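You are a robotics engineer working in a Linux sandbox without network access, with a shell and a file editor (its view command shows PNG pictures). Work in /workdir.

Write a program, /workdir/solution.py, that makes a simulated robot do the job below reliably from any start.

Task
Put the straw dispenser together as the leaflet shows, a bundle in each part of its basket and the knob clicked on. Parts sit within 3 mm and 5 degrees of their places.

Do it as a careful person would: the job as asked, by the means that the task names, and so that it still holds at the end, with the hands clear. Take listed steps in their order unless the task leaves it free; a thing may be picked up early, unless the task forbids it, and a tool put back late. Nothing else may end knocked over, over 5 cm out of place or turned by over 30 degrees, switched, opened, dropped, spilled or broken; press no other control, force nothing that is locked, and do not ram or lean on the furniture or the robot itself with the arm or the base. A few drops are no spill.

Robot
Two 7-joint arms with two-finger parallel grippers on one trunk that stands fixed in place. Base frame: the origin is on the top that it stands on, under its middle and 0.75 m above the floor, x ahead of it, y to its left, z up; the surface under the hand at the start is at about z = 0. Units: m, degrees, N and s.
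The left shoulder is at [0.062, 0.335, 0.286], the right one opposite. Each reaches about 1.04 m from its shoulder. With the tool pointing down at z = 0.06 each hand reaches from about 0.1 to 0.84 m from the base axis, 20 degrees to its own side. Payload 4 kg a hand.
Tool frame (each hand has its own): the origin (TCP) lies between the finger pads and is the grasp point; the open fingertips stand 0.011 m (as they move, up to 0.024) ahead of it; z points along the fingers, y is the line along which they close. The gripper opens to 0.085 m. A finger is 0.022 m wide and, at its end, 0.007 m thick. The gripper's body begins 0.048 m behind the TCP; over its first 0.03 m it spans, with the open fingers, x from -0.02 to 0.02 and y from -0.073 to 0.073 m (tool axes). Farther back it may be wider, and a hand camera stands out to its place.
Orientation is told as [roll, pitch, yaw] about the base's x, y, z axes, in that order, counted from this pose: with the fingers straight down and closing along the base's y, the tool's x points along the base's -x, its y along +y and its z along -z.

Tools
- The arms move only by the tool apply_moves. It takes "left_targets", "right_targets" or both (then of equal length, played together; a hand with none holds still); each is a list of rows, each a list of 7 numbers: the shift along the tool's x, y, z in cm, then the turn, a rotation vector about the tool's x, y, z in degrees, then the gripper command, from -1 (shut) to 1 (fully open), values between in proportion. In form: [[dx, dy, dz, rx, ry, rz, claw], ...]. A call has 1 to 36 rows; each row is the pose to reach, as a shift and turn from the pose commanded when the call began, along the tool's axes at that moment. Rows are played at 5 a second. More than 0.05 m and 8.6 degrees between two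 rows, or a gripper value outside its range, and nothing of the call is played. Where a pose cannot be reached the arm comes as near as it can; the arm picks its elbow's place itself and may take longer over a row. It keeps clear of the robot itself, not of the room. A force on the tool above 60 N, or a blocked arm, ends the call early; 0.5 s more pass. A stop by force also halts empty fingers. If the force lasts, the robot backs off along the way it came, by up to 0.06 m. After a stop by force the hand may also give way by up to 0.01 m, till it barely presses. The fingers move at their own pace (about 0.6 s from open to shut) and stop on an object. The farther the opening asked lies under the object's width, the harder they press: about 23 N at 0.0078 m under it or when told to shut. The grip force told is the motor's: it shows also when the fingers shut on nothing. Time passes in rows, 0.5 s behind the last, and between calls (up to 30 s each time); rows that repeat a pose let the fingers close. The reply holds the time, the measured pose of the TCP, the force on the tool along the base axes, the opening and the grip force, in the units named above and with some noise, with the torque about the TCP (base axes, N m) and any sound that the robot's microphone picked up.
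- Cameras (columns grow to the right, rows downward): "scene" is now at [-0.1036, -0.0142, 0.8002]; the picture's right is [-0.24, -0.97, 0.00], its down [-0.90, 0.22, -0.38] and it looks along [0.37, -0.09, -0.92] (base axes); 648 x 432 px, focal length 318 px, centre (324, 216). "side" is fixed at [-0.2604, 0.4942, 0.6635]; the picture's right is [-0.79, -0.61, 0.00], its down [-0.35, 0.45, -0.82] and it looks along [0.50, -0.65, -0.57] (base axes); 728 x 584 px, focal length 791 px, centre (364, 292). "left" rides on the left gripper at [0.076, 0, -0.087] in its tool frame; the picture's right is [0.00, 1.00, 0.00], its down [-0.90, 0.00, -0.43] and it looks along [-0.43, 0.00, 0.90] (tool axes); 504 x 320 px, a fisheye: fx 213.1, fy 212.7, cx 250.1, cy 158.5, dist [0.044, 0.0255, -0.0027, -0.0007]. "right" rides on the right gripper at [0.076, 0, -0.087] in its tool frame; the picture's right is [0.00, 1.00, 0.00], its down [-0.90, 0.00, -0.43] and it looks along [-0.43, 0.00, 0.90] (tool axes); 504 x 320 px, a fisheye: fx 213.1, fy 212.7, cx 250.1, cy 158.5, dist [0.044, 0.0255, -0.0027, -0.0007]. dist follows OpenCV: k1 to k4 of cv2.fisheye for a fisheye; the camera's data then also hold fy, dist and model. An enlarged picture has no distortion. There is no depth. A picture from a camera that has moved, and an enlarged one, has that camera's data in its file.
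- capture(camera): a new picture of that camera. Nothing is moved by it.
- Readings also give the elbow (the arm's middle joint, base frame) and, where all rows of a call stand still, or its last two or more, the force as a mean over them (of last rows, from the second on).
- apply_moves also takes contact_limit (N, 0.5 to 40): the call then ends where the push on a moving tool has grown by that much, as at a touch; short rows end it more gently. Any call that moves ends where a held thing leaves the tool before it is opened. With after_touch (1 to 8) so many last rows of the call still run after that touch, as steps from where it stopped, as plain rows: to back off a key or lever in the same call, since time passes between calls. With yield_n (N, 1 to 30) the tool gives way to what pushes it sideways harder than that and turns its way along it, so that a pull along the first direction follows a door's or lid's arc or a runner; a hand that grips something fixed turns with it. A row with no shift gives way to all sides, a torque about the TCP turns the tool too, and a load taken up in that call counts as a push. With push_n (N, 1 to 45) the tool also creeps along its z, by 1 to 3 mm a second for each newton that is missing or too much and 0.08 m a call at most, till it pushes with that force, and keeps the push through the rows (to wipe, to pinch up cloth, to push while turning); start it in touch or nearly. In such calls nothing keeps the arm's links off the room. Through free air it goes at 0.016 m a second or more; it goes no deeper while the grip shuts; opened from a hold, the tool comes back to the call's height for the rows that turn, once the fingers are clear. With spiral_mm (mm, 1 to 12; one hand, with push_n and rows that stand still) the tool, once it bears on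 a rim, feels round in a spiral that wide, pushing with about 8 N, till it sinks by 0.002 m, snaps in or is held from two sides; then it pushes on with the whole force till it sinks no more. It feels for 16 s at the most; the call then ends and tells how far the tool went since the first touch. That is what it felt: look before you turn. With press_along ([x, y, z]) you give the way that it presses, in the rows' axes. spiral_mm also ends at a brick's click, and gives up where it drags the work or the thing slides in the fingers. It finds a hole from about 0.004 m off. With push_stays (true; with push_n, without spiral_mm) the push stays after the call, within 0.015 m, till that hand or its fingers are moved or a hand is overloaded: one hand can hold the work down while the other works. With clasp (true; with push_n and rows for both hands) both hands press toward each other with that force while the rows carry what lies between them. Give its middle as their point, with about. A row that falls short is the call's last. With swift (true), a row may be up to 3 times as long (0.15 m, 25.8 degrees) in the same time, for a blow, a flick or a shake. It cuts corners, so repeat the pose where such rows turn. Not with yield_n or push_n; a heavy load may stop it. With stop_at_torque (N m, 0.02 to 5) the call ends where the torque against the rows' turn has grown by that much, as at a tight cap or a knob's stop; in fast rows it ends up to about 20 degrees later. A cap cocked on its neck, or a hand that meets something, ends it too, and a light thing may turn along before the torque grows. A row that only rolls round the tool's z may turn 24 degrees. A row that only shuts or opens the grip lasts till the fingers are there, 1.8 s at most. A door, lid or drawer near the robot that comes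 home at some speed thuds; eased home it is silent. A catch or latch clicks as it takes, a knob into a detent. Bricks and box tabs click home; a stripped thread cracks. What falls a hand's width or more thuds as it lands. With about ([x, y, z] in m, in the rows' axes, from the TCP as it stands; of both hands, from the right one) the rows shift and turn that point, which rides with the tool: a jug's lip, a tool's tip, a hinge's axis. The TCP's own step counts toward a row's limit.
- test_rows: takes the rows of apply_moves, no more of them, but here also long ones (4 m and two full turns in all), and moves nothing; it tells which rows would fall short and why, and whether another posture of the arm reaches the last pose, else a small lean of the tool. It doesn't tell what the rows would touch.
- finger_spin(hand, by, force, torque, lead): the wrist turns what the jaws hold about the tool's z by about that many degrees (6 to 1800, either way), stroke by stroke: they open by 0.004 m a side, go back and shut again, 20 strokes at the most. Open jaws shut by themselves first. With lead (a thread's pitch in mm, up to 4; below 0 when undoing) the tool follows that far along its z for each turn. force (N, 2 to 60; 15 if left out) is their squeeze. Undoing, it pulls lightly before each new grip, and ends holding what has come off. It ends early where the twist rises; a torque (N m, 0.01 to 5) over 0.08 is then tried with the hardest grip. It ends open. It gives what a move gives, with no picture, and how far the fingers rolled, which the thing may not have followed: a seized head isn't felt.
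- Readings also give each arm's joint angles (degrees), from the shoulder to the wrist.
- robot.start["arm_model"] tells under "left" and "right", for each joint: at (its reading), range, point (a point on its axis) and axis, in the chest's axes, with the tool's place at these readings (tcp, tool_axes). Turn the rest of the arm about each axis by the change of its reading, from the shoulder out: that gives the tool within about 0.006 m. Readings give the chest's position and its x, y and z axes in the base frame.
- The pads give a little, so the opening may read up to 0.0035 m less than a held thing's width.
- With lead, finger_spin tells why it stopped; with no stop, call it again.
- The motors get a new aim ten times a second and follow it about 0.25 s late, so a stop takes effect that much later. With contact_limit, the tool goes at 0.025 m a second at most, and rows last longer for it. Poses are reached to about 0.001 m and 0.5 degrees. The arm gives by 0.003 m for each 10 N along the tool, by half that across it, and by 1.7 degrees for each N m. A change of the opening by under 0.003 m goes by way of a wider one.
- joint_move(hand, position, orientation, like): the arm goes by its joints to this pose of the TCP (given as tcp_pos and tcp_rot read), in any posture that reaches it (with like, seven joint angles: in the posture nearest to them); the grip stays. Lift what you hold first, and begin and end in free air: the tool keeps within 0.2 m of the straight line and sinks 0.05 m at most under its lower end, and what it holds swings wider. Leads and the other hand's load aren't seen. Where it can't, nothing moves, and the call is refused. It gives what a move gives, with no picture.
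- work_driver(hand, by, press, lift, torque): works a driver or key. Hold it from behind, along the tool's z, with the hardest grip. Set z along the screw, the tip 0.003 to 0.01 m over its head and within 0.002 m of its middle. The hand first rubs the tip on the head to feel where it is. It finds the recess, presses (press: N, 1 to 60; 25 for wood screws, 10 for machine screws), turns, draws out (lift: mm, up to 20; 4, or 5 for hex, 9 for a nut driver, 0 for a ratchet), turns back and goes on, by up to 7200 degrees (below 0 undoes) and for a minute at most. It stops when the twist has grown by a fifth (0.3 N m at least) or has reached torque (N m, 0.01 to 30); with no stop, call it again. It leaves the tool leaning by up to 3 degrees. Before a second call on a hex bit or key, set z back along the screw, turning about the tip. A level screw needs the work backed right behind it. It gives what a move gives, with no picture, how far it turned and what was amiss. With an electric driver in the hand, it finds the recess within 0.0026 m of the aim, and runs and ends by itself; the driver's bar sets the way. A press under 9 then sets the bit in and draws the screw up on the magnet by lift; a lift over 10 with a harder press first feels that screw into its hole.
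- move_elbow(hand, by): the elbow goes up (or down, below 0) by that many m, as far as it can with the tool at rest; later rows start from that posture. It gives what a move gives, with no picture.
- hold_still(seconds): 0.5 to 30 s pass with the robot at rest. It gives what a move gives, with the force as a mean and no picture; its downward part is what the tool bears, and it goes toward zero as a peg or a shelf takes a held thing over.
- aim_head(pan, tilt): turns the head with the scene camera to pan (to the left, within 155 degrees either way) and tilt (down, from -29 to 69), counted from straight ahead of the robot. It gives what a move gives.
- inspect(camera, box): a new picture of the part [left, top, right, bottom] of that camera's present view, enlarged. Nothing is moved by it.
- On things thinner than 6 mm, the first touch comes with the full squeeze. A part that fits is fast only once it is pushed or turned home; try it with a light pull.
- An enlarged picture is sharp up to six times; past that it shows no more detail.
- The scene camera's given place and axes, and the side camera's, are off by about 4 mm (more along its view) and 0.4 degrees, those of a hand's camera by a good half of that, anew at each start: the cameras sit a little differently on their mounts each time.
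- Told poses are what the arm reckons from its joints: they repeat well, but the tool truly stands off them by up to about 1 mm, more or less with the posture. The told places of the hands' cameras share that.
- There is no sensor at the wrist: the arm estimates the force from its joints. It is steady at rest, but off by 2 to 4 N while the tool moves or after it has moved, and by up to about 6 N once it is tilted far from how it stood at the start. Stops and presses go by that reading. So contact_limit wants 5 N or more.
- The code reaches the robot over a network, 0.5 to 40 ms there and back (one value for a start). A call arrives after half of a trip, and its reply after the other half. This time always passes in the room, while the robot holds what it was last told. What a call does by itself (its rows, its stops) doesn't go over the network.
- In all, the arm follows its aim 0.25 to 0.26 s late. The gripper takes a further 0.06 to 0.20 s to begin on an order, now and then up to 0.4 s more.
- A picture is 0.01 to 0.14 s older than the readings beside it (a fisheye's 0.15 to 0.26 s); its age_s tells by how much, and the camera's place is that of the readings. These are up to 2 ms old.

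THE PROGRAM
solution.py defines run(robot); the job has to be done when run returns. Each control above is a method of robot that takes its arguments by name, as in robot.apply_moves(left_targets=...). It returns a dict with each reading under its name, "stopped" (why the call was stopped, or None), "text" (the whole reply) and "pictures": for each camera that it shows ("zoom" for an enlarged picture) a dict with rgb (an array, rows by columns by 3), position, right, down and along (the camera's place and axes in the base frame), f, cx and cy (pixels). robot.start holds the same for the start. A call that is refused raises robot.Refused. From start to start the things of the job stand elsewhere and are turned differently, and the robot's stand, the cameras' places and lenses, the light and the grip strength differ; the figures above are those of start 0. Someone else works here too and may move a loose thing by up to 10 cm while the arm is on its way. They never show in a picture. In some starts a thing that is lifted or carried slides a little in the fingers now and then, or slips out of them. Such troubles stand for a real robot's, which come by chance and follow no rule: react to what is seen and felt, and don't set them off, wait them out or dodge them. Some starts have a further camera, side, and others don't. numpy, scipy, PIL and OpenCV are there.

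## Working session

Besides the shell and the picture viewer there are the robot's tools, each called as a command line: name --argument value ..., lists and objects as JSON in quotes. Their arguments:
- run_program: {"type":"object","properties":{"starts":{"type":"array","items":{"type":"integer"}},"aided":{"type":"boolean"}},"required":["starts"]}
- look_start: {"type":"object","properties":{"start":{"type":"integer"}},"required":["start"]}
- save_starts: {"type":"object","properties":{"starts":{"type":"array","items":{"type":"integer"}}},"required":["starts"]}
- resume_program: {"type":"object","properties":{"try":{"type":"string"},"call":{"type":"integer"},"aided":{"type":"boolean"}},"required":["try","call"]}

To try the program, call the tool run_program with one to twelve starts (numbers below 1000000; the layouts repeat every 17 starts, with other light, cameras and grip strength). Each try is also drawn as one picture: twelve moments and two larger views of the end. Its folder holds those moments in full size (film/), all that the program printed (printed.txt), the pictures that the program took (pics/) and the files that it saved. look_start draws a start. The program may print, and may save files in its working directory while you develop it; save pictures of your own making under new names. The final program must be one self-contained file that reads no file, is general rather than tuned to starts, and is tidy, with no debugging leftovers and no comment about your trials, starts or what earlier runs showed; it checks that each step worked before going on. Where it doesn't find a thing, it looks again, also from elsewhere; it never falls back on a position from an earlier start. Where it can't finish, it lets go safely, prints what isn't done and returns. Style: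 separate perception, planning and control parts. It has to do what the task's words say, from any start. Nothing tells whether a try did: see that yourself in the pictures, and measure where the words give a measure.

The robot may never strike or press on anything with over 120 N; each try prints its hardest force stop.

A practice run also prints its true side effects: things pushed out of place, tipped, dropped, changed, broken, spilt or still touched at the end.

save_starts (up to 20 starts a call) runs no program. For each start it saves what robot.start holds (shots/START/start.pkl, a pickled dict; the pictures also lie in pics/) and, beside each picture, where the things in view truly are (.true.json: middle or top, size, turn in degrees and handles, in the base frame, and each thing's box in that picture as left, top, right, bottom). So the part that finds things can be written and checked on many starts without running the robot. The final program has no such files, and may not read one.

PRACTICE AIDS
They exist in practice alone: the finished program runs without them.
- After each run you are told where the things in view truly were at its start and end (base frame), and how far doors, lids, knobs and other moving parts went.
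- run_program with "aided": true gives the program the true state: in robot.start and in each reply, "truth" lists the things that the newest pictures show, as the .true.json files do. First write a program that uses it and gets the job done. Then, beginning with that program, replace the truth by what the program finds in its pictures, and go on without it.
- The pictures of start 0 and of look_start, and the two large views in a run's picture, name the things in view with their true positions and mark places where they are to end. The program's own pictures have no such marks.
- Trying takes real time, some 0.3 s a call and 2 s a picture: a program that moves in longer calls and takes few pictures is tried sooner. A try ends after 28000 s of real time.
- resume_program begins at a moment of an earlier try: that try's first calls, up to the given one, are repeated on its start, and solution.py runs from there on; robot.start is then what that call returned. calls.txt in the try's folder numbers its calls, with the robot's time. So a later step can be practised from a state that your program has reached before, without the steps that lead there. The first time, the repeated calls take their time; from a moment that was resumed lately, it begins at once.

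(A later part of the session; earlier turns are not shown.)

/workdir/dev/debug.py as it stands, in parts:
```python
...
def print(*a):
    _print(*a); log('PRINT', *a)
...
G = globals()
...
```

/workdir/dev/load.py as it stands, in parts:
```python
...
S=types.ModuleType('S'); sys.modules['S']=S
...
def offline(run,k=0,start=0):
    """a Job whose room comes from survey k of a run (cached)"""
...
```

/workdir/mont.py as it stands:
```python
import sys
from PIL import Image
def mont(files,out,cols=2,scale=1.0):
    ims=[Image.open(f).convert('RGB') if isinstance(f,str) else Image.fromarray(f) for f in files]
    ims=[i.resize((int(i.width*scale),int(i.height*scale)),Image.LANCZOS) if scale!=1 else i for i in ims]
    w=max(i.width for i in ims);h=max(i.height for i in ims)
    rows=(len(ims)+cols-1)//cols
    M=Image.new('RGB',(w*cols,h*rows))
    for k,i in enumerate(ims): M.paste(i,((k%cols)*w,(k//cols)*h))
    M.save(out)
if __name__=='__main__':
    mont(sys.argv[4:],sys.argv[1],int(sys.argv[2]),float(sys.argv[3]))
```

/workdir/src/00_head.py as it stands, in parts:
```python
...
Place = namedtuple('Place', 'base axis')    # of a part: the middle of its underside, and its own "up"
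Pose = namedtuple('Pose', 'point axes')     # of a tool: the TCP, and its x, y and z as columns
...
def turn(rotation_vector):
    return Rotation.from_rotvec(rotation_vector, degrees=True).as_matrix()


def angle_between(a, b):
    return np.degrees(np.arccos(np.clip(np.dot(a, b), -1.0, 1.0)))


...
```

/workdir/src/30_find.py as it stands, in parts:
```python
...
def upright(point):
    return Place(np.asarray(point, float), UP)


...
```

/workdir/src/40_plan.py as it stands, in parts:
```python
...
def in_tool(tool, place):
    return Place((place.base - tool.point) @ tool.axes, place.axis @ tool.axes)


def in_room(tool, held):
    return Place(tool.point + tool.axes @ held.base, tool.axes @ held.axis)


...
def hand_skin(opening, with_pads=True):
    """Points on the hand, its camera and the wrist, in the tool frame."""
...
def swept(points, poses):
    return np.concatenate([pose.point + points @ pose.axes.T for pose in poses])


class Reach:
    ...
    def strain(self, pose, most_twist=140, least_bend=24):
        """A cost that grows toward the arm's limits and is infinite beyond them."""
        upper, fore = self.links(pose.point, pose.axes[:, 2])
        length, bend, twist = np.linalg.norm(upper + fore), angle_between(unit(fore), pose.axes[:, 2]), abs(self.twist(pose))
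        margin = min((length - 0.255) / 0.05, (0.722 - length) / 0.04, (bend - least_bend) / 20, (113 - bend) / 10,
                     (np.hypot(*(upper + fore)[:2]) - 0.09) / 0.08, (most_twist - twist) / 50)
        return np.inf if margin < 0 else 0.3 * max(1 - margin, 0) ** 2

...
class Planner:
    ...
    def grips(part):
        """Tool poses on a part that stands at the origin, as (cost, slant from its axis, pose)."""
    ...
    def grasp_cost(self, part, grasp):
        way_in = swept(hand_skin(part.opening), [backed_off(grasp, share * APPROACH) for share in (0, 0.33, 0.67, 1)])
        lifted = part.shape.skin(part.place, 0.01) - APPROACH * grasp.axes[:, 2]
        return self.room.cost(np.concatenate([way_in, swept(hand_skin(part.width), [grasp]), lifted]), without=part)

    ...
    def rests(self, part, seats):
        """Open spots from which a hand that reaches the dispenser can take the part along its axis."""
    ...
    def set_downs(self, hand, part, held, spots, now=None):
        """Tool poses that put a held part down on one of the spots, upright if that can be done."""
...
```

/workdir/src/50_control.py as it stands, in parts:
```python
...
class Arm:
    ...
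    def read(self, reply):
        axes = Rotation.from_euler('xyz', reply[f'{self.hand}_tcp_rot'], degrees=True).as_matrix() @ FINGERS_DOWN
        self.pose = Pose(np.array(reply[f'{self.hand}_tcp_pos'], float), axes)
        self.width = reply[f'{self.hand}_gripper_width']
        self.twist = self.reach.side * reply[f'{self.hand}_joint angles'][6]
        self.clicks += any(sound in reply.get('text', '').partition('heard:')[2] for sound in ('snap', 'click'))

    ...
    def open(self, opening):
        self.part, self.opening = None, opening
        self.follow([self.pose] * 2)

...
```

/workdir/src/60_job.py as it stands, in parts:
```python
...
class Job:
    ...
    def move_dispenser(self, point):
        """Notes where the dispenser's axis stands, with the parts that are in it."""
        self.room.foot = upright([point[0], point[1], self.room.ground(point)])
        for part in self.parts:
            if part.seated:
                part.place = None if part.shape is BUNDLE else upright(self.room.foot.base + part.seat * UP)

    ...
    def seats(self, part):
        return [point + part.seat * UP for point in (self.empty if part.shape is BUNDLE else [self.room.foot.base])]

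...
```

```bash
cd /workdir; cat > tmp/t5.py <<'E'
exec(open('/workdir/dev/load.py').read())
job=offline('015_start3',0); part=job.parts[6]; P=job.planner
for p in job.parts[:6]: p.seated=True
job.move_dispenser(job.room.foot.base)
part.place=S.Place(np.array([0.22,-0.15,0.012]),np.array([1.,0,0]))
spots=P.rests(part,job.seats(part)); print([(round(c,2),tuple(np.round(s[:2],2).tolist())) for c,s in spots])
for i,(c,slant,g) in enumerate(P.grips(part)):
    held=S.in_tool(g,S.upright([0,0,0]))
    if slant in (30,45,60,75,120):
        out=[]
        for h in S.HANDS:
            cost,pose=next(P.set_downs(h,part,held,spots),(9,None))
            out.append('%s %.2f lean %.0f'%(h,cost,S.angle_between(S.in_room(pose,held).axis,S.UP) if pose else -1))
        low=S.swept(S.hand_skin(part.width),[g])[:,2].min(); low2=S.swept(S.hand_skin(part.opening),[g])[:,2].min()
        F=np.column_stack([[0,0,-1],[0,1,0],[1,0,0]]); gc=[]
        for sp in (0,180):
            A=F@S.turn(sp*S.UP); G=S.Pose(part.place.base+A@g.point,A@g.axes)
            if G.axes[2,2]<-0.3: gc.append('grasp %.2f strain %s'%(P.grasp_cost(part,G),['%.2f'%r.strain(G) for r in P.reach.values()]))
        print(i,'%.2f'%c,slant,'cam up' if g.axes[2,0]>0 else 'cam down','low %.1f %.1f'%(low*1000,low2*1000),out,gc)
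E
python3 tmp/t5.py
```

```text
[(0.07, (0.24, -0.24)), (np.float64(0.07), (0.24, -0.15)), (np.float64(0.07), (0.39, -0.06)), (np.float64(0.09), (0.18, -0.18)), (0.09, (0.18, -0.24)), (0.09, (0.21, -0.3)), (np.float64(0.11), (0.33, -0.06)), (np.float64(0.12), (0.27, -0.09)), (0.12, (0.12, -0.21)), (np.float64(0.15), (0.12, -0.15)), (np.float64(0.15), (0.18, -0.12)), (np.float64(0.18), (0.3, 0.09)), (np.float64(0.21), (0.18, 0.18)), (np.float64(0.22), (0.12, 0.18)), (0.23, (0.18, 0.24)), (np.float64(0.23), (0.18, 0.12)), (np.float64(0.26), (0.27, -0.03)), (np.float64(0.26), (0.21, -0.06)), (0.26, (0.18, 0.3)), (np.float64(0.27), (0.12, 0.12))]
9 0.17 30 cam up low -1.6 -0.0 ['left 0.63 lean 15', 'right 0.76 lean 15'] ["grasp inf strain ['0.00', '0.00']"]
10 0.21 30 cam up low 1.0 2.6 ['left 0.35 lean 15', 'right 0.48 lean 15'] ["grasp inf strain ['0.00', '0.00']"]
11 0.26 30 cam up low 3.6 5.2 ['left 0.33 lean 0', 'right 0.41 lean 0'] ["grasp inf strain ['0.00', '0.00']"]
12 0.30 30 cam up low 6.2 7.8 ['left 0.25 lean 0', 'right 0.33 lean 0'] ["grasp inf strain ['0.00', '0.00']"]
13 0.17 30 cam down low -1.6 -0.0 ['left 0.60 lean 15', 'right 0.61 lean 15'] ["grasp inf strain ['inf', 'inf']"]
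14 0.21 30 cam down low 1.0 2.6 ['left 0.32 lean 15', 'right 0.32 lean 15'] ["grasp inf strain ['inf', 'inf']"]
15 0.26 30 cam down low 3.6 5.2 ['left 0.14 lean 0', 'right 0.14 lean 0'] ["grasp inf strain ['inf', 'inf']"]
16 0.30 30 cam down low 6.2 7.8 ['left 0.07 lean 0', 'right 0.07 lean 0'] ["grasp inf strain ['inf', 'inf']"]
17 0.25 45 cam up low -2.7 -1.5 ['left 1.36 lean 15', 'right 1.44 lean 15'] ["grasp inf strain ['0.00', '0.00']"]
18 0.29 45 cam up low -0.6 0.6 ['left 0.67 lean 15', 'right 0.75 lean 15'] ["grasp inf strain ['0.00', '0.00']"]
19 0.34 45 cam up low 1.5 2.8 ['left 0.50 lean 15', 'right 0.58 lean 15'] ["grasp inf strain ['0.00', '0.00']"]
20 0.39 45 cam up low 3.6 4.9 ['left 0.50 lean 15', 'right 0.58 lean 15'] ["grasp inf strain ['0.00', '0.00']"]
21 0.25 45 cam down low -2.7 -1.5 ['left 1.18 lean 15', 'right 1.17 lean 15'] ["grasp inf strain ['inf', 'inf']"]
22 0.29 45 cam down low -0.6 0.6 ['left 0.48 lean 15', 'right 0.48 lean 15'] ["grasp inf strain ['inf', 'inf']"]
23 0.34 45 cam down low 1.5 2.8 ['left 0.32 lean 15', 'right 0.32 lean 15'] ["grasp inf strain ['inf', 'inf']"]
24 0.39 45 cam down low 3.6 4.9 ['left 0.14 lean 0', 'right 0.14 lean 0'] ["grasp inf strain ['inf', 'inf']"]
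25 0.37 60 cam up low -3.0 -2.1 ['left 9.00 lean -1', 'right 9.00 lean -1'] ["grasp inf strain ['0.00', '0.00']"]
26 0.41 60 cam up low -1.5 -0.6 ['left 1.44 lean 15', 'right 1.33 lean 15'] ["grasp inf strain ['0.00', '0.00']"]
27 0.46 60 cam up low -0.0 0.9 ['left 0.99 lean 15', 'right 0.88 lean 15'] ["grasp inf strain ['0.00', '0.00']"]
28 0.50 60 cam up low 1.5 2.4 ['left 0.90 lean 15', 'right 0.79 lean 15'] ["grasp inf strain ['0.00', '0.00']"]
29 0.37 60 cam down low -25.7 -25.7 ['left 9.00 lean -1', 'right 9.00 lean -1'] ["grasp inf strain ['0.29', 'inf']"]
30 0.41 60 cam down low -24.2 -24.2 ['left 0.86 lean 15', 'right 0.85 lean 15'] ["grasp inf strain ['0.29', 'inf']"]
31 0.46 60 cam down low -22.7 -22.7 ['left 0.41 lean 15', 'right 0.41 lean 15'] ["grasp inf strain ['0.29', 'inf']"]
32 0.50 60 cam down low -21.2 -21.2 ['left 0.32 lean 15', 'right 0.32 lean 15'] ["grasp inf strain ['0.29', 'inf']"]
33 0.37 75 cam up low -20.2 -20.2 ['left 9.00 lean -1', 'right 9.00 lean -1'] ["grasp inf strain ['0.00', '0.21']"]
34 0.41 75 cam up low -19.5 -19.5 ['left 9.00 lean -1', 'right 1.88 lean 15'] ["grasp inf strain ['0.00', '0.20']"]
35 0.46 75 cam up low -18.7 -18.7 ['left 9.00 lean -1', 'right 1.42 lean 15'] ["grasp inf strain ['0.00', '0.18']"]
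36 0.50 75 cam up low -17.9 -17.9 ['left 9.00 lean -1', 'right 1.13 lean 15'] ["grasp inf strain ['0.00', '0.17']"]
37 0.37 75 cam down low -58.7 -58.7 ['left 9.00 lean -1', 'right 9.00 lean -1'] ["grasp 0.45 strain ['0.18', 'inf']"]
38 0.41 75 cam down low -57.9 -57.9 ['left 9.00 lean -1', 'right 9.00 lean -1'] ["grasp 0.18 strain ['0.18', 'inf']"]
39 0.46 75 cam down low -57.1 -57.1 ['left 9.00 lean -1', 'right 9.00 lean -1'] ["grasp 0.19 strain ['0.18', 'inf']"]
40 0.50 75 cam down low -56.4 -56.4 ['left 9.00 lean -1', 'right 9.00 lean -1'] ["grasp 0.18 strain ['0.18', 'inf']"]
49 0.37 120 cam up low -227.7 -227.7 ['left 2.59 lean 90', 'right 2.73 lean 90'] ["grasp 0.83 strain ['0.18', 'inf']"]
50 0.41 120 cam up low -229.2 -229.2 ['left 1.91 lean 90', 'right 2.05 lean 90'] ["grasp 0.15 strain ['0.17', 'inf']"]
51 0.46 120 cam up low -230.7 -230.7 ['left 1.76 lean 90', 'right 1.90 lean 90'] ["grasp 0.00 strain ['0.17', 'inf']"]
52 0.50 120 cam up low -232.2 -232.2 ['left 1.76 lean 90', 'right 1.89 lean 90'] ["grasp 0.00 strain ['0.17', 'inf']"]
53 0.37 120 cam down low -227.7 -227.7 ['left 2.40 lean 90', 'right 2.40 lean 90'] ["grasp 0.83 strain ['0.00', 'inf']"]
54 0.41 120 cam down low -229.2 -229.2 ['left 1.72 lean 90', 'right 1.72 lean 90'] ["grasp 0.15 strain ['0.00', 'inf']"]
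55 0.46 120 cam down low -230.7 -230.7 ['left 1.57 lean 90', 'right 1.57 lean 90'] ["grasp 0.00 strain ['0.00', 'inf']"]
56 0.50 120 cam down low -232.2 -232.2 ['left 1.57 lean 90', 'right 1.57 lean 90'] ["grasp 0.00 strain ['0.00', 'inf']"]
```

```bash
cd /workdir && wc -l src/*.py && cat src/40_plan.py
```

```text
   60 src/00_head.py
  204 src/10_view.py
  150 src/20_shape.py
  284 src/30_find.py
  425 src/40_plan.py
  156 src/50_control.py
  391 src/60_job.py
 1670 total


# =====================================================================================================
# PLANNING
# =====================================================================================================

FINGERS_DOWN = np.diag([-1.0, 1.0, -1.0])
CRUISE = 0.19       # an empty hand travels at least this high, above all the parts
APPROACH = 0.06     # the straight way into a grasp and out of it
HOVER = 0.02        # a part is aimed from this far above where it first meets the dispenser
BASKET_RIM, STRAW_TOP, LID_SEAT, JAR_TOP, ROD_TOP = 0.048, 0.117, 0.12, 0.126, 0.164      # in the dispenser, above the foot's underside
BUNDLE_RING = 0.013


@dataclass(eq=False)
class Part:
    name: str
    shape: Shape
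    tilts: tuple        # at which it may lie about, besides upright
    width: float        # between the pads
    opening: float      # of the fingers round it
    tips: float         # height of the fingertips on it in a grip along its axis
    crosswise: tuple    # heights at which it may be gripped aslant
    leans: tuple        # tilts at which it may be put down
    mouth: float        # height of its base where it first meets the dispenser
    seat: float         # height of its base when it is in place
    place: Place = None
    seated: bool = False


def parts_in_order():
    """The steps of the leaflet that follow the foot."""
    return [Part('jar', JAR, (10, 90), 0.056, 0.074, 0.092, (0.08, 0.065, 0.095, 0.04), (0, 90), 0.022, 0.008),
            Part('basket', BASKET, (11, 95), 0.006, 0.034, 0.124, (0.12, 0.09, 0.065), (0, 10), JAR_TOP, 0.012),
            *(Part(f'bundle {n}', BUNDLE, (90,), 0.0163, 0.034, 0.091, (0.093,), (0, 90), ROD_TOP, 0.015) for n in (1, 2, 3)),
            Part('lid', LID, (12, 180), 0.056, 0.074, 0.0075, (0.01,), (0, 20, 60), ROD_TOP, LID_SEAT),
            Part('knob', KNOB, (90, 120, 180), 0.024, 0.042, 0.004, (0.01,), (0, 15, 90), ROD_TOP, 0.152)]


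def shifted(pose, shift):
    return Pose(pose.point + shift, pose.axes)


def backed_off(pose, distance=APPROACH):
    return shifted(pose, -distance * pose.axes[:, 2])


def in_tool(tool, place):
    return Place((place.base - tool.point) @ tool.axes, place.axis @ tool.axes)


def in_room(tool, held):
    return Place(tool.point + tool.axes @ held.base, tool.axes @ held.axis)


def swing(a, b):
    """The least turn that takes one direction to another."""
    return turn(unit(np.cross(a, b)) * angle_between(a, b))


def cheapest_first(options, further_cost):
    """Yields (total cost, option) in rising order, working the dear further cost out only where needed."""
    heap = [(cost, i, False) for i, (cost, _) in enumerate(options) if np.isfinite(cost)]
    heapq.heapify(heap)
    while heap:
        cost, i, complete = heapq.heappop(heap)
        if not complete:
            heapq.heappush(heap, (cost + further_cost(options[i][1]), i, True))
        elif np.isfinite(cost):
            yield cost, options[i][1]


# ---- The hand and the arm -------------------------------------------------------------------------------

def tips_ahead(opening):
    """How far the fingertips stand ahead of the TCP: they swing forward as they close."""
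    return 0.024 - 0.0572 + np.sqrt(0.0572 ** 2 - (opening / 2 - 0.0055) ** 2)


def box_skin(low, high, step):
    points = grid(*(np.linspace(a, b, 2 + int((b - a) / step)) for a, b in zip(low, high)))
    return points[np.any(np.isclose(points, low) | np.isclose(points, high), axis=1)]


@lru_cache(maxsize=None)
def hand_skin(opening, with_pads=True):
    """Points on the hand, its camera and the wrist, in the tool frame."""
    gap, tip = opening / 2 / MM, tips_ahead(opening) / MM
    half = [box_skin((-20, 0, -95), (20, 30, -48), 8), box_skin((-20, 30, -95), (20, 65 + 0.19 * gap, -42), 9),
            box_skin((-13, gap + 8, -48), (13, gap + 30, tip - 40), 9)]
    if with_pads:
        half += [box_skin((-11, gap, tip - 38), (11, gap + 13.5, tip - 6), 6), box_skin((-11, gap, tip - 6), (11, gap + 7, tip), 5)]
    mounts = [box_skin((38, -18, -115), (97, 18, -80), 10), box_skin((30, -45, -165), (75, 45, -135), 13),
              box_skin((-58, -17, -122), (-33, 17, -83), 10)]
    wrist = [(38 if z > -135 else 46) * heading(azimuth) + z * UP
             for z in (-88, -105, -125, *range(-145, -380, -26)) for azimuth in range(0, 360, 20)]
    return np.concatenate([*half, np.concatenate(half) * [1, -1, 1], *mounts, wrist]) * MM


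def laden_skin(part, held):
    return np.concatenate([hand_skin(part.width), part.shape.skin(held, 0.008)])


def swept(points, poses):
    return np.concatenate([pose.point + points @ pose.axes.T for pose in poses])


class Reach:
    """An arm with its elbow up. Twist is the tool's roll from where the camera points away from the shoulder."""
    UPPER, FORE, HAND = 0.4208, 0.3143, 0.3094

    def __init__(self, hand):
        self.side = 1 if hand == 'left' else -1     # the right arm is the left one's mirror image
        self.shoulder = np.array([0.062, 0.335 * self.side, 0.286])

    def links(self, point, along):
        span = point - self.HAND * along - self.shoulder
        length, way = np.linalg.norm(span), unit(span)
        out = np.clip((self.UPPER ** 2 - self.FORE ** 2 + length ** 2) / (2 * length), -self.UPPER, self.UPPER)
        upper = out * way + np.sqrt(self.UPPER ** 2 - out ** 2) * unit(UP - way[2] * way)
        return upper, span - upper

    def pose(self, point, along, twist):
        y = unit(np.cross(along, self.links(point, along)[1]))
        return Pose(np.asarray(point, float), np.column_stack([np.cross(y, along), y, along]) @ turn(twist * UP))

    def twist(self, pose):
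        roll = self.pose(pose.point, pose.axes[:, 2], 0).axes.T @ pose.axes
        return np.degrees(np.arctan2(roll[1, 0], roll[0, 0]))

    def joints(self, pose):
        """The joint angles for a pose with the fingers down."""
        upper, fore = map(unit, self.links(pose.point, pose.axes[:, 2]))
        return [-self.side * np.degrees(np.arctan2(fore[1], fore[0])), np.degrees(np.arcsin(upper @ unit(fore * [1, 1, 0]))),
                0.0, angle_between(upper, fore), 0.0, angle_between(fore, pose.axes[:, 2]), self.side * self.twist(pose)]

    def strain(self, pose, most_twist=140, least_bend=24):
        """A cost that grows toward the arm's limits and is infinite beyond them."""
        upper, fore = self.links(pose.point, pose.axes[:, 2])
        length, bend, twist = np.linalg.norm(upper + fore), angle_between(unit(fore), pose.axes[:, 2]), abs(self.twist(pose))
        margin = min((length - 0.255) / 0.05, (0.722 - length) / 0.04, (bend - least_bend) / 20, (113 - bend) / 10,
                     (np.hypot(*(upper + fore)[:2]) - 0.09) / 0.08, (most_twist - twist) / 50)
        return np.inf if margin < 0 else 0.3 * max(1 - margin, 0) ** 2

    def glide(self, start, start_twist, goal, via=None, step=0.035):
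        """Poses, a row apart, from one pose to another. The wrist turns the way that its limits allow."""
        via = (start.point + goal.point) / 2 if via is None else via
        twist = self.twist(goal)
        count = 1 + int(max(np.linalg.norm(goal.point - start.point) / step, abs(twist - start_twist) / 7.5))
        while count < 150:
            poses = [self.pose((1 - s) ** 2 * start.point + 2 * s * (1 - s) * via + s ** 2 * goal.point,
                               unit((1 - s) * start.axes[:, 2] + s * goal.axes[:, 2]), (1 - s) * start_twist + s * twist)
                     for s in np.linspace(0, 1, count + 1)]
            excess = max(max(np.linalg.norm(b.point - a.point) / 1.2 / step, turn_between(a, b) / 7.8)
                         for a, b in zip(poses, poses[1:]))
            if excess <= 1:
                return poses[1:]
            count = 1 + int(count * excess)
        return None


def turn_between(a, b):
    return np.degrees(np.arccos(np.clip((np.sum(a.axes * b.axes) - 1) / 2, -1, 1)))


def straight(start, goal, step):
    """Poses, a row apart, along a straight line, for moves that turn the tool little."""
    roll = Rotation.from_matrix(goal.axes @ start.axes.T).as_rotvec(degrees=True)
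    count = 1 + int(max(np.linalg.norm(goal.point - start.point) / step, np.linalg.norm(roll) / 5))
    return [Pose(start.point + s * (goal.point - start.point), turn(s * roll) @ start.axes)
            for s in np.arange(1, count + 1) / count]


# ---- What stands in the way -------------------------------------------------------------------------------

def box(middle, half, axes=np.eye(3)):
    """The distance from a box, as a function of points."""
    def distance(points):
        excess = np.abs((points - middle) @ axes) - half
        return np.linalg.norm(np.maximum(excess, 0), axis=-1) + np.minimum(excess.max(axis=-1), 0)
    return distance


MAST_FOOT = Shape([(0, 0, 0), (62, 0, 0), (62, 45, 0), (40, 45, 0), (40, 90, 0), (0, 90, 0)])
ROBOT_BODY = [partial(MAST_FOOT.distance, upright([0, 0, 0])), box([-0.0225, 0, 0.095], [0.0975, 0.026, 0.01]),
              box([-0.09, 0, 0.4], [0.02, 0.02, 0.32], turn([0, -16.7, 0])),
              *(box([0.05, y, 0.17], [0.055, 0.055, 0.17]) for y in (0.335, -0.335))]


class Room:
    """The counter with all that stands on it."""

    def __init__(self, parts):
        self.parts = parts
        self.foot = None
        self.furnish(None, None)
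        self.set_clutter(np.zeros(level_grid(CLUTTER_STEP).shape[:2]))

    def furnish(self, board, leaflet):
        self.floors, self.blocks, self.fixtures = [lambda points: points[..., 2]], [], list(ROBOT_BODY)
        if board is not None:
            origin, axes = board * [1, 1, 0], turn(board[2] * UP)
            self.floors.append(box(origin, [*BOARD_HALF, BOARD_TOP], axes))
            self.blocks.append(box(origin + axes @ BLOCK_TOP * [1, 1, 0], [*BLOCK_HALF, BLOCK_TOP[2]], axes))
        if leaflet is not None:
            origin, axes = leaflet * [1, 1, 0], turn(leaflet[2] * UP)
            rise, behind = axes @ LEAFLET_RISE, axes @ np.cross([0, 1, 0], unit(LEAFLET_RISE))
            self.fixtures.append(box(origin + rise / 2 + 0.1 * behind, [0.1, LEAFLET_HALF_WIDTH, np.linalg.norm(rise) / 2],
                                     np.column_stack([behind, axes[:, 1], unit(rise)])))
            self.fixtures.append(lambda points: origin[0] + rise[0] + 0.05 - points[..., 0])

    def set_clutter(self, heights):
        levels = np.arange(0, 0.22, CLUTTER_STEP)
        empty = np.pad(levels >= heights[..., None], [(0, 0), (0, 0), (0, 1)])
        empty[..., -1] = True
        self.clutter_gaps = CLUTTER_STEP * (ndimage.distance_transform_edt(empty) - 0.5) if heights.any() else np.ones(empty.shape)

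    def clutter(self, points):
        cells = (points - [WORK_AREA[0][0], WORK_AREA[1][0], 0]) / CLUTTER_STEP
        return ndimage.map_coordinates(self.clutter_gaps, np.moveaxis(cells, -1, 0), order=1, cval=1.0)

    def solids(self, without=None):
        """The foot and the parts whose places are known, as (shape, place)."""
        known = [(part.shape, part.place) for part in self.parts if part is not without and part.place is not None]
        return known if self.foot is None else [(FOOT, self.foot), *known]

    def taken(self, points, margin=3 * MM, with_block=True):
        """Which points lie in or just by a known thing."""
        return np.any([distance(points) < margin for distance in self.fixtures + with_block * self.blocks] +
                      [encloses(shape, place, points, margin) for shape, place in self.solids()], axis=0)

    def ground(self, point):
        """The height of the ground under a point: the counter's or the board's."""
        return BOARD_TOP * any(floor(point * [1, 1, 0]) < 0 for floor in self.floors[1:])

    def cost(self, points, without=None, comfort=0.02):
        """Grows as the points near things and is infinite where they touch one. Clutter, whose shape is
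        only roughly known, never forbids; the ground, which is known best, may be neared the most."""
        gaps = [4 * floor(points).min() for floor in self.floors] + [thing(points).min() for thing in self.blocks + self.fixtures]
        gaps += [shape.distance(place, points).min() for shape, place in self.solids(without)]
        if min(gaps) < 0.5 * MM:
            return np.inf
        gaps = np.array([*gaps, max(self.clutter(points).min(), 0.0)])
        return float(np.sum(np.maximum(1 - gaps / comfort, 0) ** 2))

    def open_spots(self, without):
        """Places on level ground with room round them, as (cost, point), the nearer the foot the cheaper."""
        ring = np.array([radius * heading(azimuth) for radius in (0.02, 0.045) for azimuth in range(0, 360, 30)])
        spots = []
        for spot in grid(np.arange(0.12, 0.42, 0.03), np.arange(-0.3, 0.34, 0.03), [0.0]):
            levels = {self.ground(point) for point in spot + ring}
            if len(levels) == 1:
                spot = spot + levels.pop() * UP
                around = np.concatenate([spot + ring + level * UP for level in (0.01, 0.04, 0.09)])
                spots.append((self.cost(around, without, comfort=0.03) + 0.5 * apart(spot, self.foot.base), spot))
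        return sorted((entry for entry in spots if np.isfinite(entry[0])), key=lambda entry: entry[0])


# ---- Grasps, deliveries, viewpoints and routes ----------------------------------------------------------------

Plan = namedtuple('Plan', 'hand grasp delivery direct')     # direct: into the dispenser, not by a rest on the counter


class Planner:
    def __init__(self, room):
        self.room = room
        self.reach = {hand: Reach(hand) for hand in HANDS}

    def plans(self, part, seats, hand_out, shunned):
        """Ways to take a part up and deliver it, the best first."""
        across = np.cross(UP, part.place.axis)
        y = unit(across) if np.linalg.norm(across) > 0.02 else np.array([0.0, 1.0, 0.0])
        frame = np.column_stack([np.cross(y, part.place.axis), y, part.place.axis])
        grips = list(self.grips(part))
        spots = lru_cache(maxsize=None)(lambda: self.rests(part, seats))
        options = []
        for (i, (cost, slant, grip)), spin in product(enumerate(grips), range(0, 360, 15)):
            axes = frame @ turn(spin * UP)
            grasp = Pose(part.place.base + axes @ grip.point, axes @ grip.axes)
            tilt = angle_between(grasp.axes[:, 2], -UP)
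            if tilt < 66:
                cost_here = cost + 0.15 * (tilt / 45) ** 2 + (abs(grasp.axes[2, 1]) if slant else 0)
                for hand, direct in product(HANDS, (True, False) if slant == 0 or part.shape is BUNDLE else (False,)):
                    tried = sum(other.hand == hand and turn_between(other.grasp, grasp) < 25 for other in shunned)
                    options.append((cost_here + 0.1 * (hand != hand_out) + 0.7 * (not direct) + 0.4 * tried, (hand, i, grasp, direct)))

        @lru_cache(maxsize=None)
        def delivery(hand, i, direct):
            held = in_tool(grips[i][2], upright([0, 0, 0]))
            ways = self.insertions(hand, part, held, seats) if direct else self.set_downs(hand, part, held, spots())
            return next(ways, (np.inf, None))

        def further_cost(option):
            hand, i, grasp, direct = option
            cost = self.reach[hand].strain(grasp) + self.reach[hand].strain(backed_off(grasp))
            cost += self.grasp_cost(part, grasp) if np.isfinite(cost) else 0
            return cost + delivery(hand, i, direct)[0] if np.isfinite(cost) else cost

        for _, (hand, i, grasp, direct) in cheapest_first(options, further_cost):
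            yield Plan(hand, grasp, delivery(hand, i, direct)[1], direct)

    @staticmethod
    def grips(part):
        """Tool poses on a part that stands at the origin, as (cost, slant from its axis, pose)."""
        ahead = tips_ahead(part.width)
        yield 0.0, 0, Pose((part.tips + ahead) * UP, FINGERS_DOWN)
        depths = (0.014, 0.007, 0.002) if part.shape is JAR else (0.007, 0.004, 0.001, -0.002)
        for slant, side, (rank, height), depth in product((15, 30, 45, 60, 75, 90, 120, 135), (1, -1), enumerate(part.crosswise), depths):
            axes = turn([0, side * slant, 0]) @ FINGERS_DOWN
            grip = Pose(height * UP + (depth - ahead) * axes[:, 2], axes)
            if part.shape.distance(upright([0, 0, 0]), swept(hand_skin(part.width, False), [grip])).min() > 4 * MM:
                yield 0.1 + 0.15 * (min(slant, 60) / 45) ** 2 + 0.05 * rank + 15 * (depths[0] - depth), slant, grip

    def grasp_cost(self, part, grasp):
        way_in = swept(hand_skin(part.opening), [backed_off(grasp, share * APPROACH) for share in (0, 0.33, 0.67, 1)])
        lifted = part.shape.skin(part.place, 0.01) - APPROACH * grasp.axes[:, 2]
        return self.room.cost(np.concatenate([way_in, swept(hand_skin(part.width), [grasp]), lifted]), without=part)

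    def insertions(self, hand, part, held, seats, now=None):
        """Tool poses that put a held part on one of the seats, as (cost, pose), the best first."""
        options = []
        for seat, spin in product(seats, range(0, 360, 15)):
            axes = turn(spin * UP) @ swing(FINGERS_DOWN @ held.axis, UP) @ FINGERS_DOWN
            cost = 0.0
            if part.shape is BUNDLE:
                radial = axes[:, 1] @ unit((seat - self.room.foot.base) * [1, 1, 0])
                cost = np.inf if abs(radial) > 0.3 else abs(radial)
            pose = self.release_pose(part, held, seat, axes)
            cost += self.reach[hand].strain(pose) + self.reach[hand].strain(self.hover_pose(part, held, pose))
            options.append((cost + self.wrist_turn(hand, now, pose), pose))
        return cheapest_first(options, lambda pose: 0.3 * self.room.cost(swept(hand_skin(part.opening), [pose, backed_off(pose, 0.03)]), part))

    def release_pose(self, part, held, seat, axes):
        """Where the hand lets go: with the part on its seat or, for a bundle, with the fingers just over the jar."""
        point = seat - axes @ held.base
        if part.shape is BUNDLE:
            point[2] = self.room.foot.base[2] + JAR_TOP + 2.5 * MM - (hand_skin(part.width) @ axes[2]).min()
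        return Pose(point, axes)

    def hover_pose(self, part, held, pose, above=HOVER):
        return shifted(pose, (self.room.foot.base[2] + part.mouth + above - in_room(pose, held).base[2]) * UP)

    def wrist_turn(self, hand, now, pose):
        return 0.0 if now is None else abs(self.reach[hand].twist(pose) - self.reach[hand].twist(now)) / 1500

    def rests(self, part, seats):
        """Open spots from which a hand that reaches the dispenser can take the part along its axis."""
        height = part.tips + tips_ahead(part.width)
        held = in_tool(Pose(height * UP, FINGERS_DOWN), upright([0, 0, 0]))
        able = [self.reach[hand] for hand in HANDS if next(self.insertions(hand, part, held, seats), None)]
        spots = [(cost + min((reach.strain(reach.pose(spot + height * UP, -UP, 0)) for reach in able), default=0), spot)
                 for cost, spot in self.room.open_spots(part)]
        spread = []
        for cost, spot in sorted(spots, key=lambda entry: entry[0]):
            if np.isfinite(cost) and all(apart(spot, other) > 0.05 for _, other in spread):
                spread.append((cost, spot))
        return spread[:20]

    def righting_strain(self, part, place):
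        """How hard the arms would find it to take a lying part aslant, in order to stand it up."""
        if place.axis[2] > 0.5:
            return 0.0
        top = unit(place.axis * [1, 1, 0])
        along, y = -unit(0.7 * top + UP), np.cross(top, UP)
        pose = Pose(part.shape.middle(place), np.column_stack([np.cross(y, along), y, along]))
        return min(1.0, *(reach.strain(pose) + reach.strain(backed_off(pose)) for reach in self.reach.values()))

    def set_downs(self, hand, part, held, spots, now=None):
        """Tool poses that put a held part down on one of the spots, upright if that can be done."""
        options = []
        slant = angle_between(held.axis, -UP)
        for lean in (lean for lean in part.leans if lean == 0 or 0 <= slant - lean):
            top = turn(lean * unit(np.cross(held.axis, -UP))) @ held.axis
            for (cost, spot), spin in product(spots if slant - lean < 66 else (), range(0, 360, 30)):
                axes = turn(spin * UP) @ swing(FINGERS_DOWN @ top, UP) @ FINGERS_DOWN
                middle = spot + part.shape.resting(axes @ held.axis, 0) * UP
                options.append((cost + lean / 60, Pose(middle - axes @ part.shape.middle(held), axes)))

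        def further_cost(pose):
            cost = self.reach[hand].strain(pose) + self.reach[hand].strain(backed_off(pose)) + self.wrist_turn(hand, now, pose)
            if np.isfinite(cost):
                cost += 3 * self.righting_strain(part, in_room(pose, held))
                points = [swept(hand_skin(part.width), [pose]), swept(hand_skin(part.opening), [pose, backed_off(pose)])]
                cost += self.room.cost(np.concatenate(points), part)
            return cost

        return cheapest_first(options, further_cost)

    def viewpoint(self, hand, now, target, slopes, skin, without=None):
        """A pose from which the hand's camera sees the target, from above or from one of the slopes aside."""
        options = []
        for slope, spin, height in product(slopes, range(0, 360, 20), np.arange(CRUISE, 0.37, 0.025)):
            axes = turn(spin * UP) @ FINGERS_DOWN
            rise = height - CAMERA_ON_TOOL[2] - target[2]
            right, down, depth = CAMERA_AXES_ON_TOOL @ (-(slope + UP) @ axes)
            if rise > 0.14 and abs(right) < 0.65 * depth and -0.53 * depth < down < 0.05 * depth:
                pose = Pose(target + rise * (slope + UP) - axes @ CAMERA_ON_TOOL, axes)
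                options.append((2 * height + 0.5 * apart(pose.point, now.point), pose))

        def further_cost(pose):
            cost = self.reach[hand].strain(pose) + 2 * self.wrist_turn(hand, now, pose)
            return cost + self.room.cost(swept(skin, [pose]), without, comfort=0.03) if np.isfinite(cost) else cost

        return cheapest_first(options, further_cost)

    def route(self, hand, start, twist, goal, skin, without=None, lowest=CRUISE):
        """Rows from one pose to another: up, across at the lowest free height, and down."""
        reach = self.reach[hand]
        floor = max(min(start.point[2], goal.point[2]), lowest)
        sides = [None, *(np.array([x, (start.point[1] + goal.point[1]) / 2, 0]) for x in (0.2, 0.36, 0.5))]
        options = [(2 * (height - floor) + 0.1 * (side is not None), (height, side))
                   for height, side in product(np.arange(floor, 0.46, 0.025), sides)]
        routes = {}

        def further_cost(option):
            height, side = option
            ends = [shifted(pose, max(height - pose.point[2], 0) * UP) for pose in (start, goal)]
            via = None if side is None else side + max(end.point[2] for end in ends) * UP
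            across = reach.glide(ends[0], twist + (reach.twist(ends[0]) - twist + 180) % 360 - 180, ends[1], via)
            if across is None or any(np.isinf(reach.strain(pose, 200, 12)) for pose in across):
                return np.inf
            routes[id(option)] = straight(start, ends[0], 0.025) + across + straight(ends[1], goal, 0.025)
            return self.room.cost(swept(skin, [ends[0], *across]), without, comfort=0.03)

        return next((routes[id(option)] for _, option in cheapest_first(options, further_cost)), None)
```

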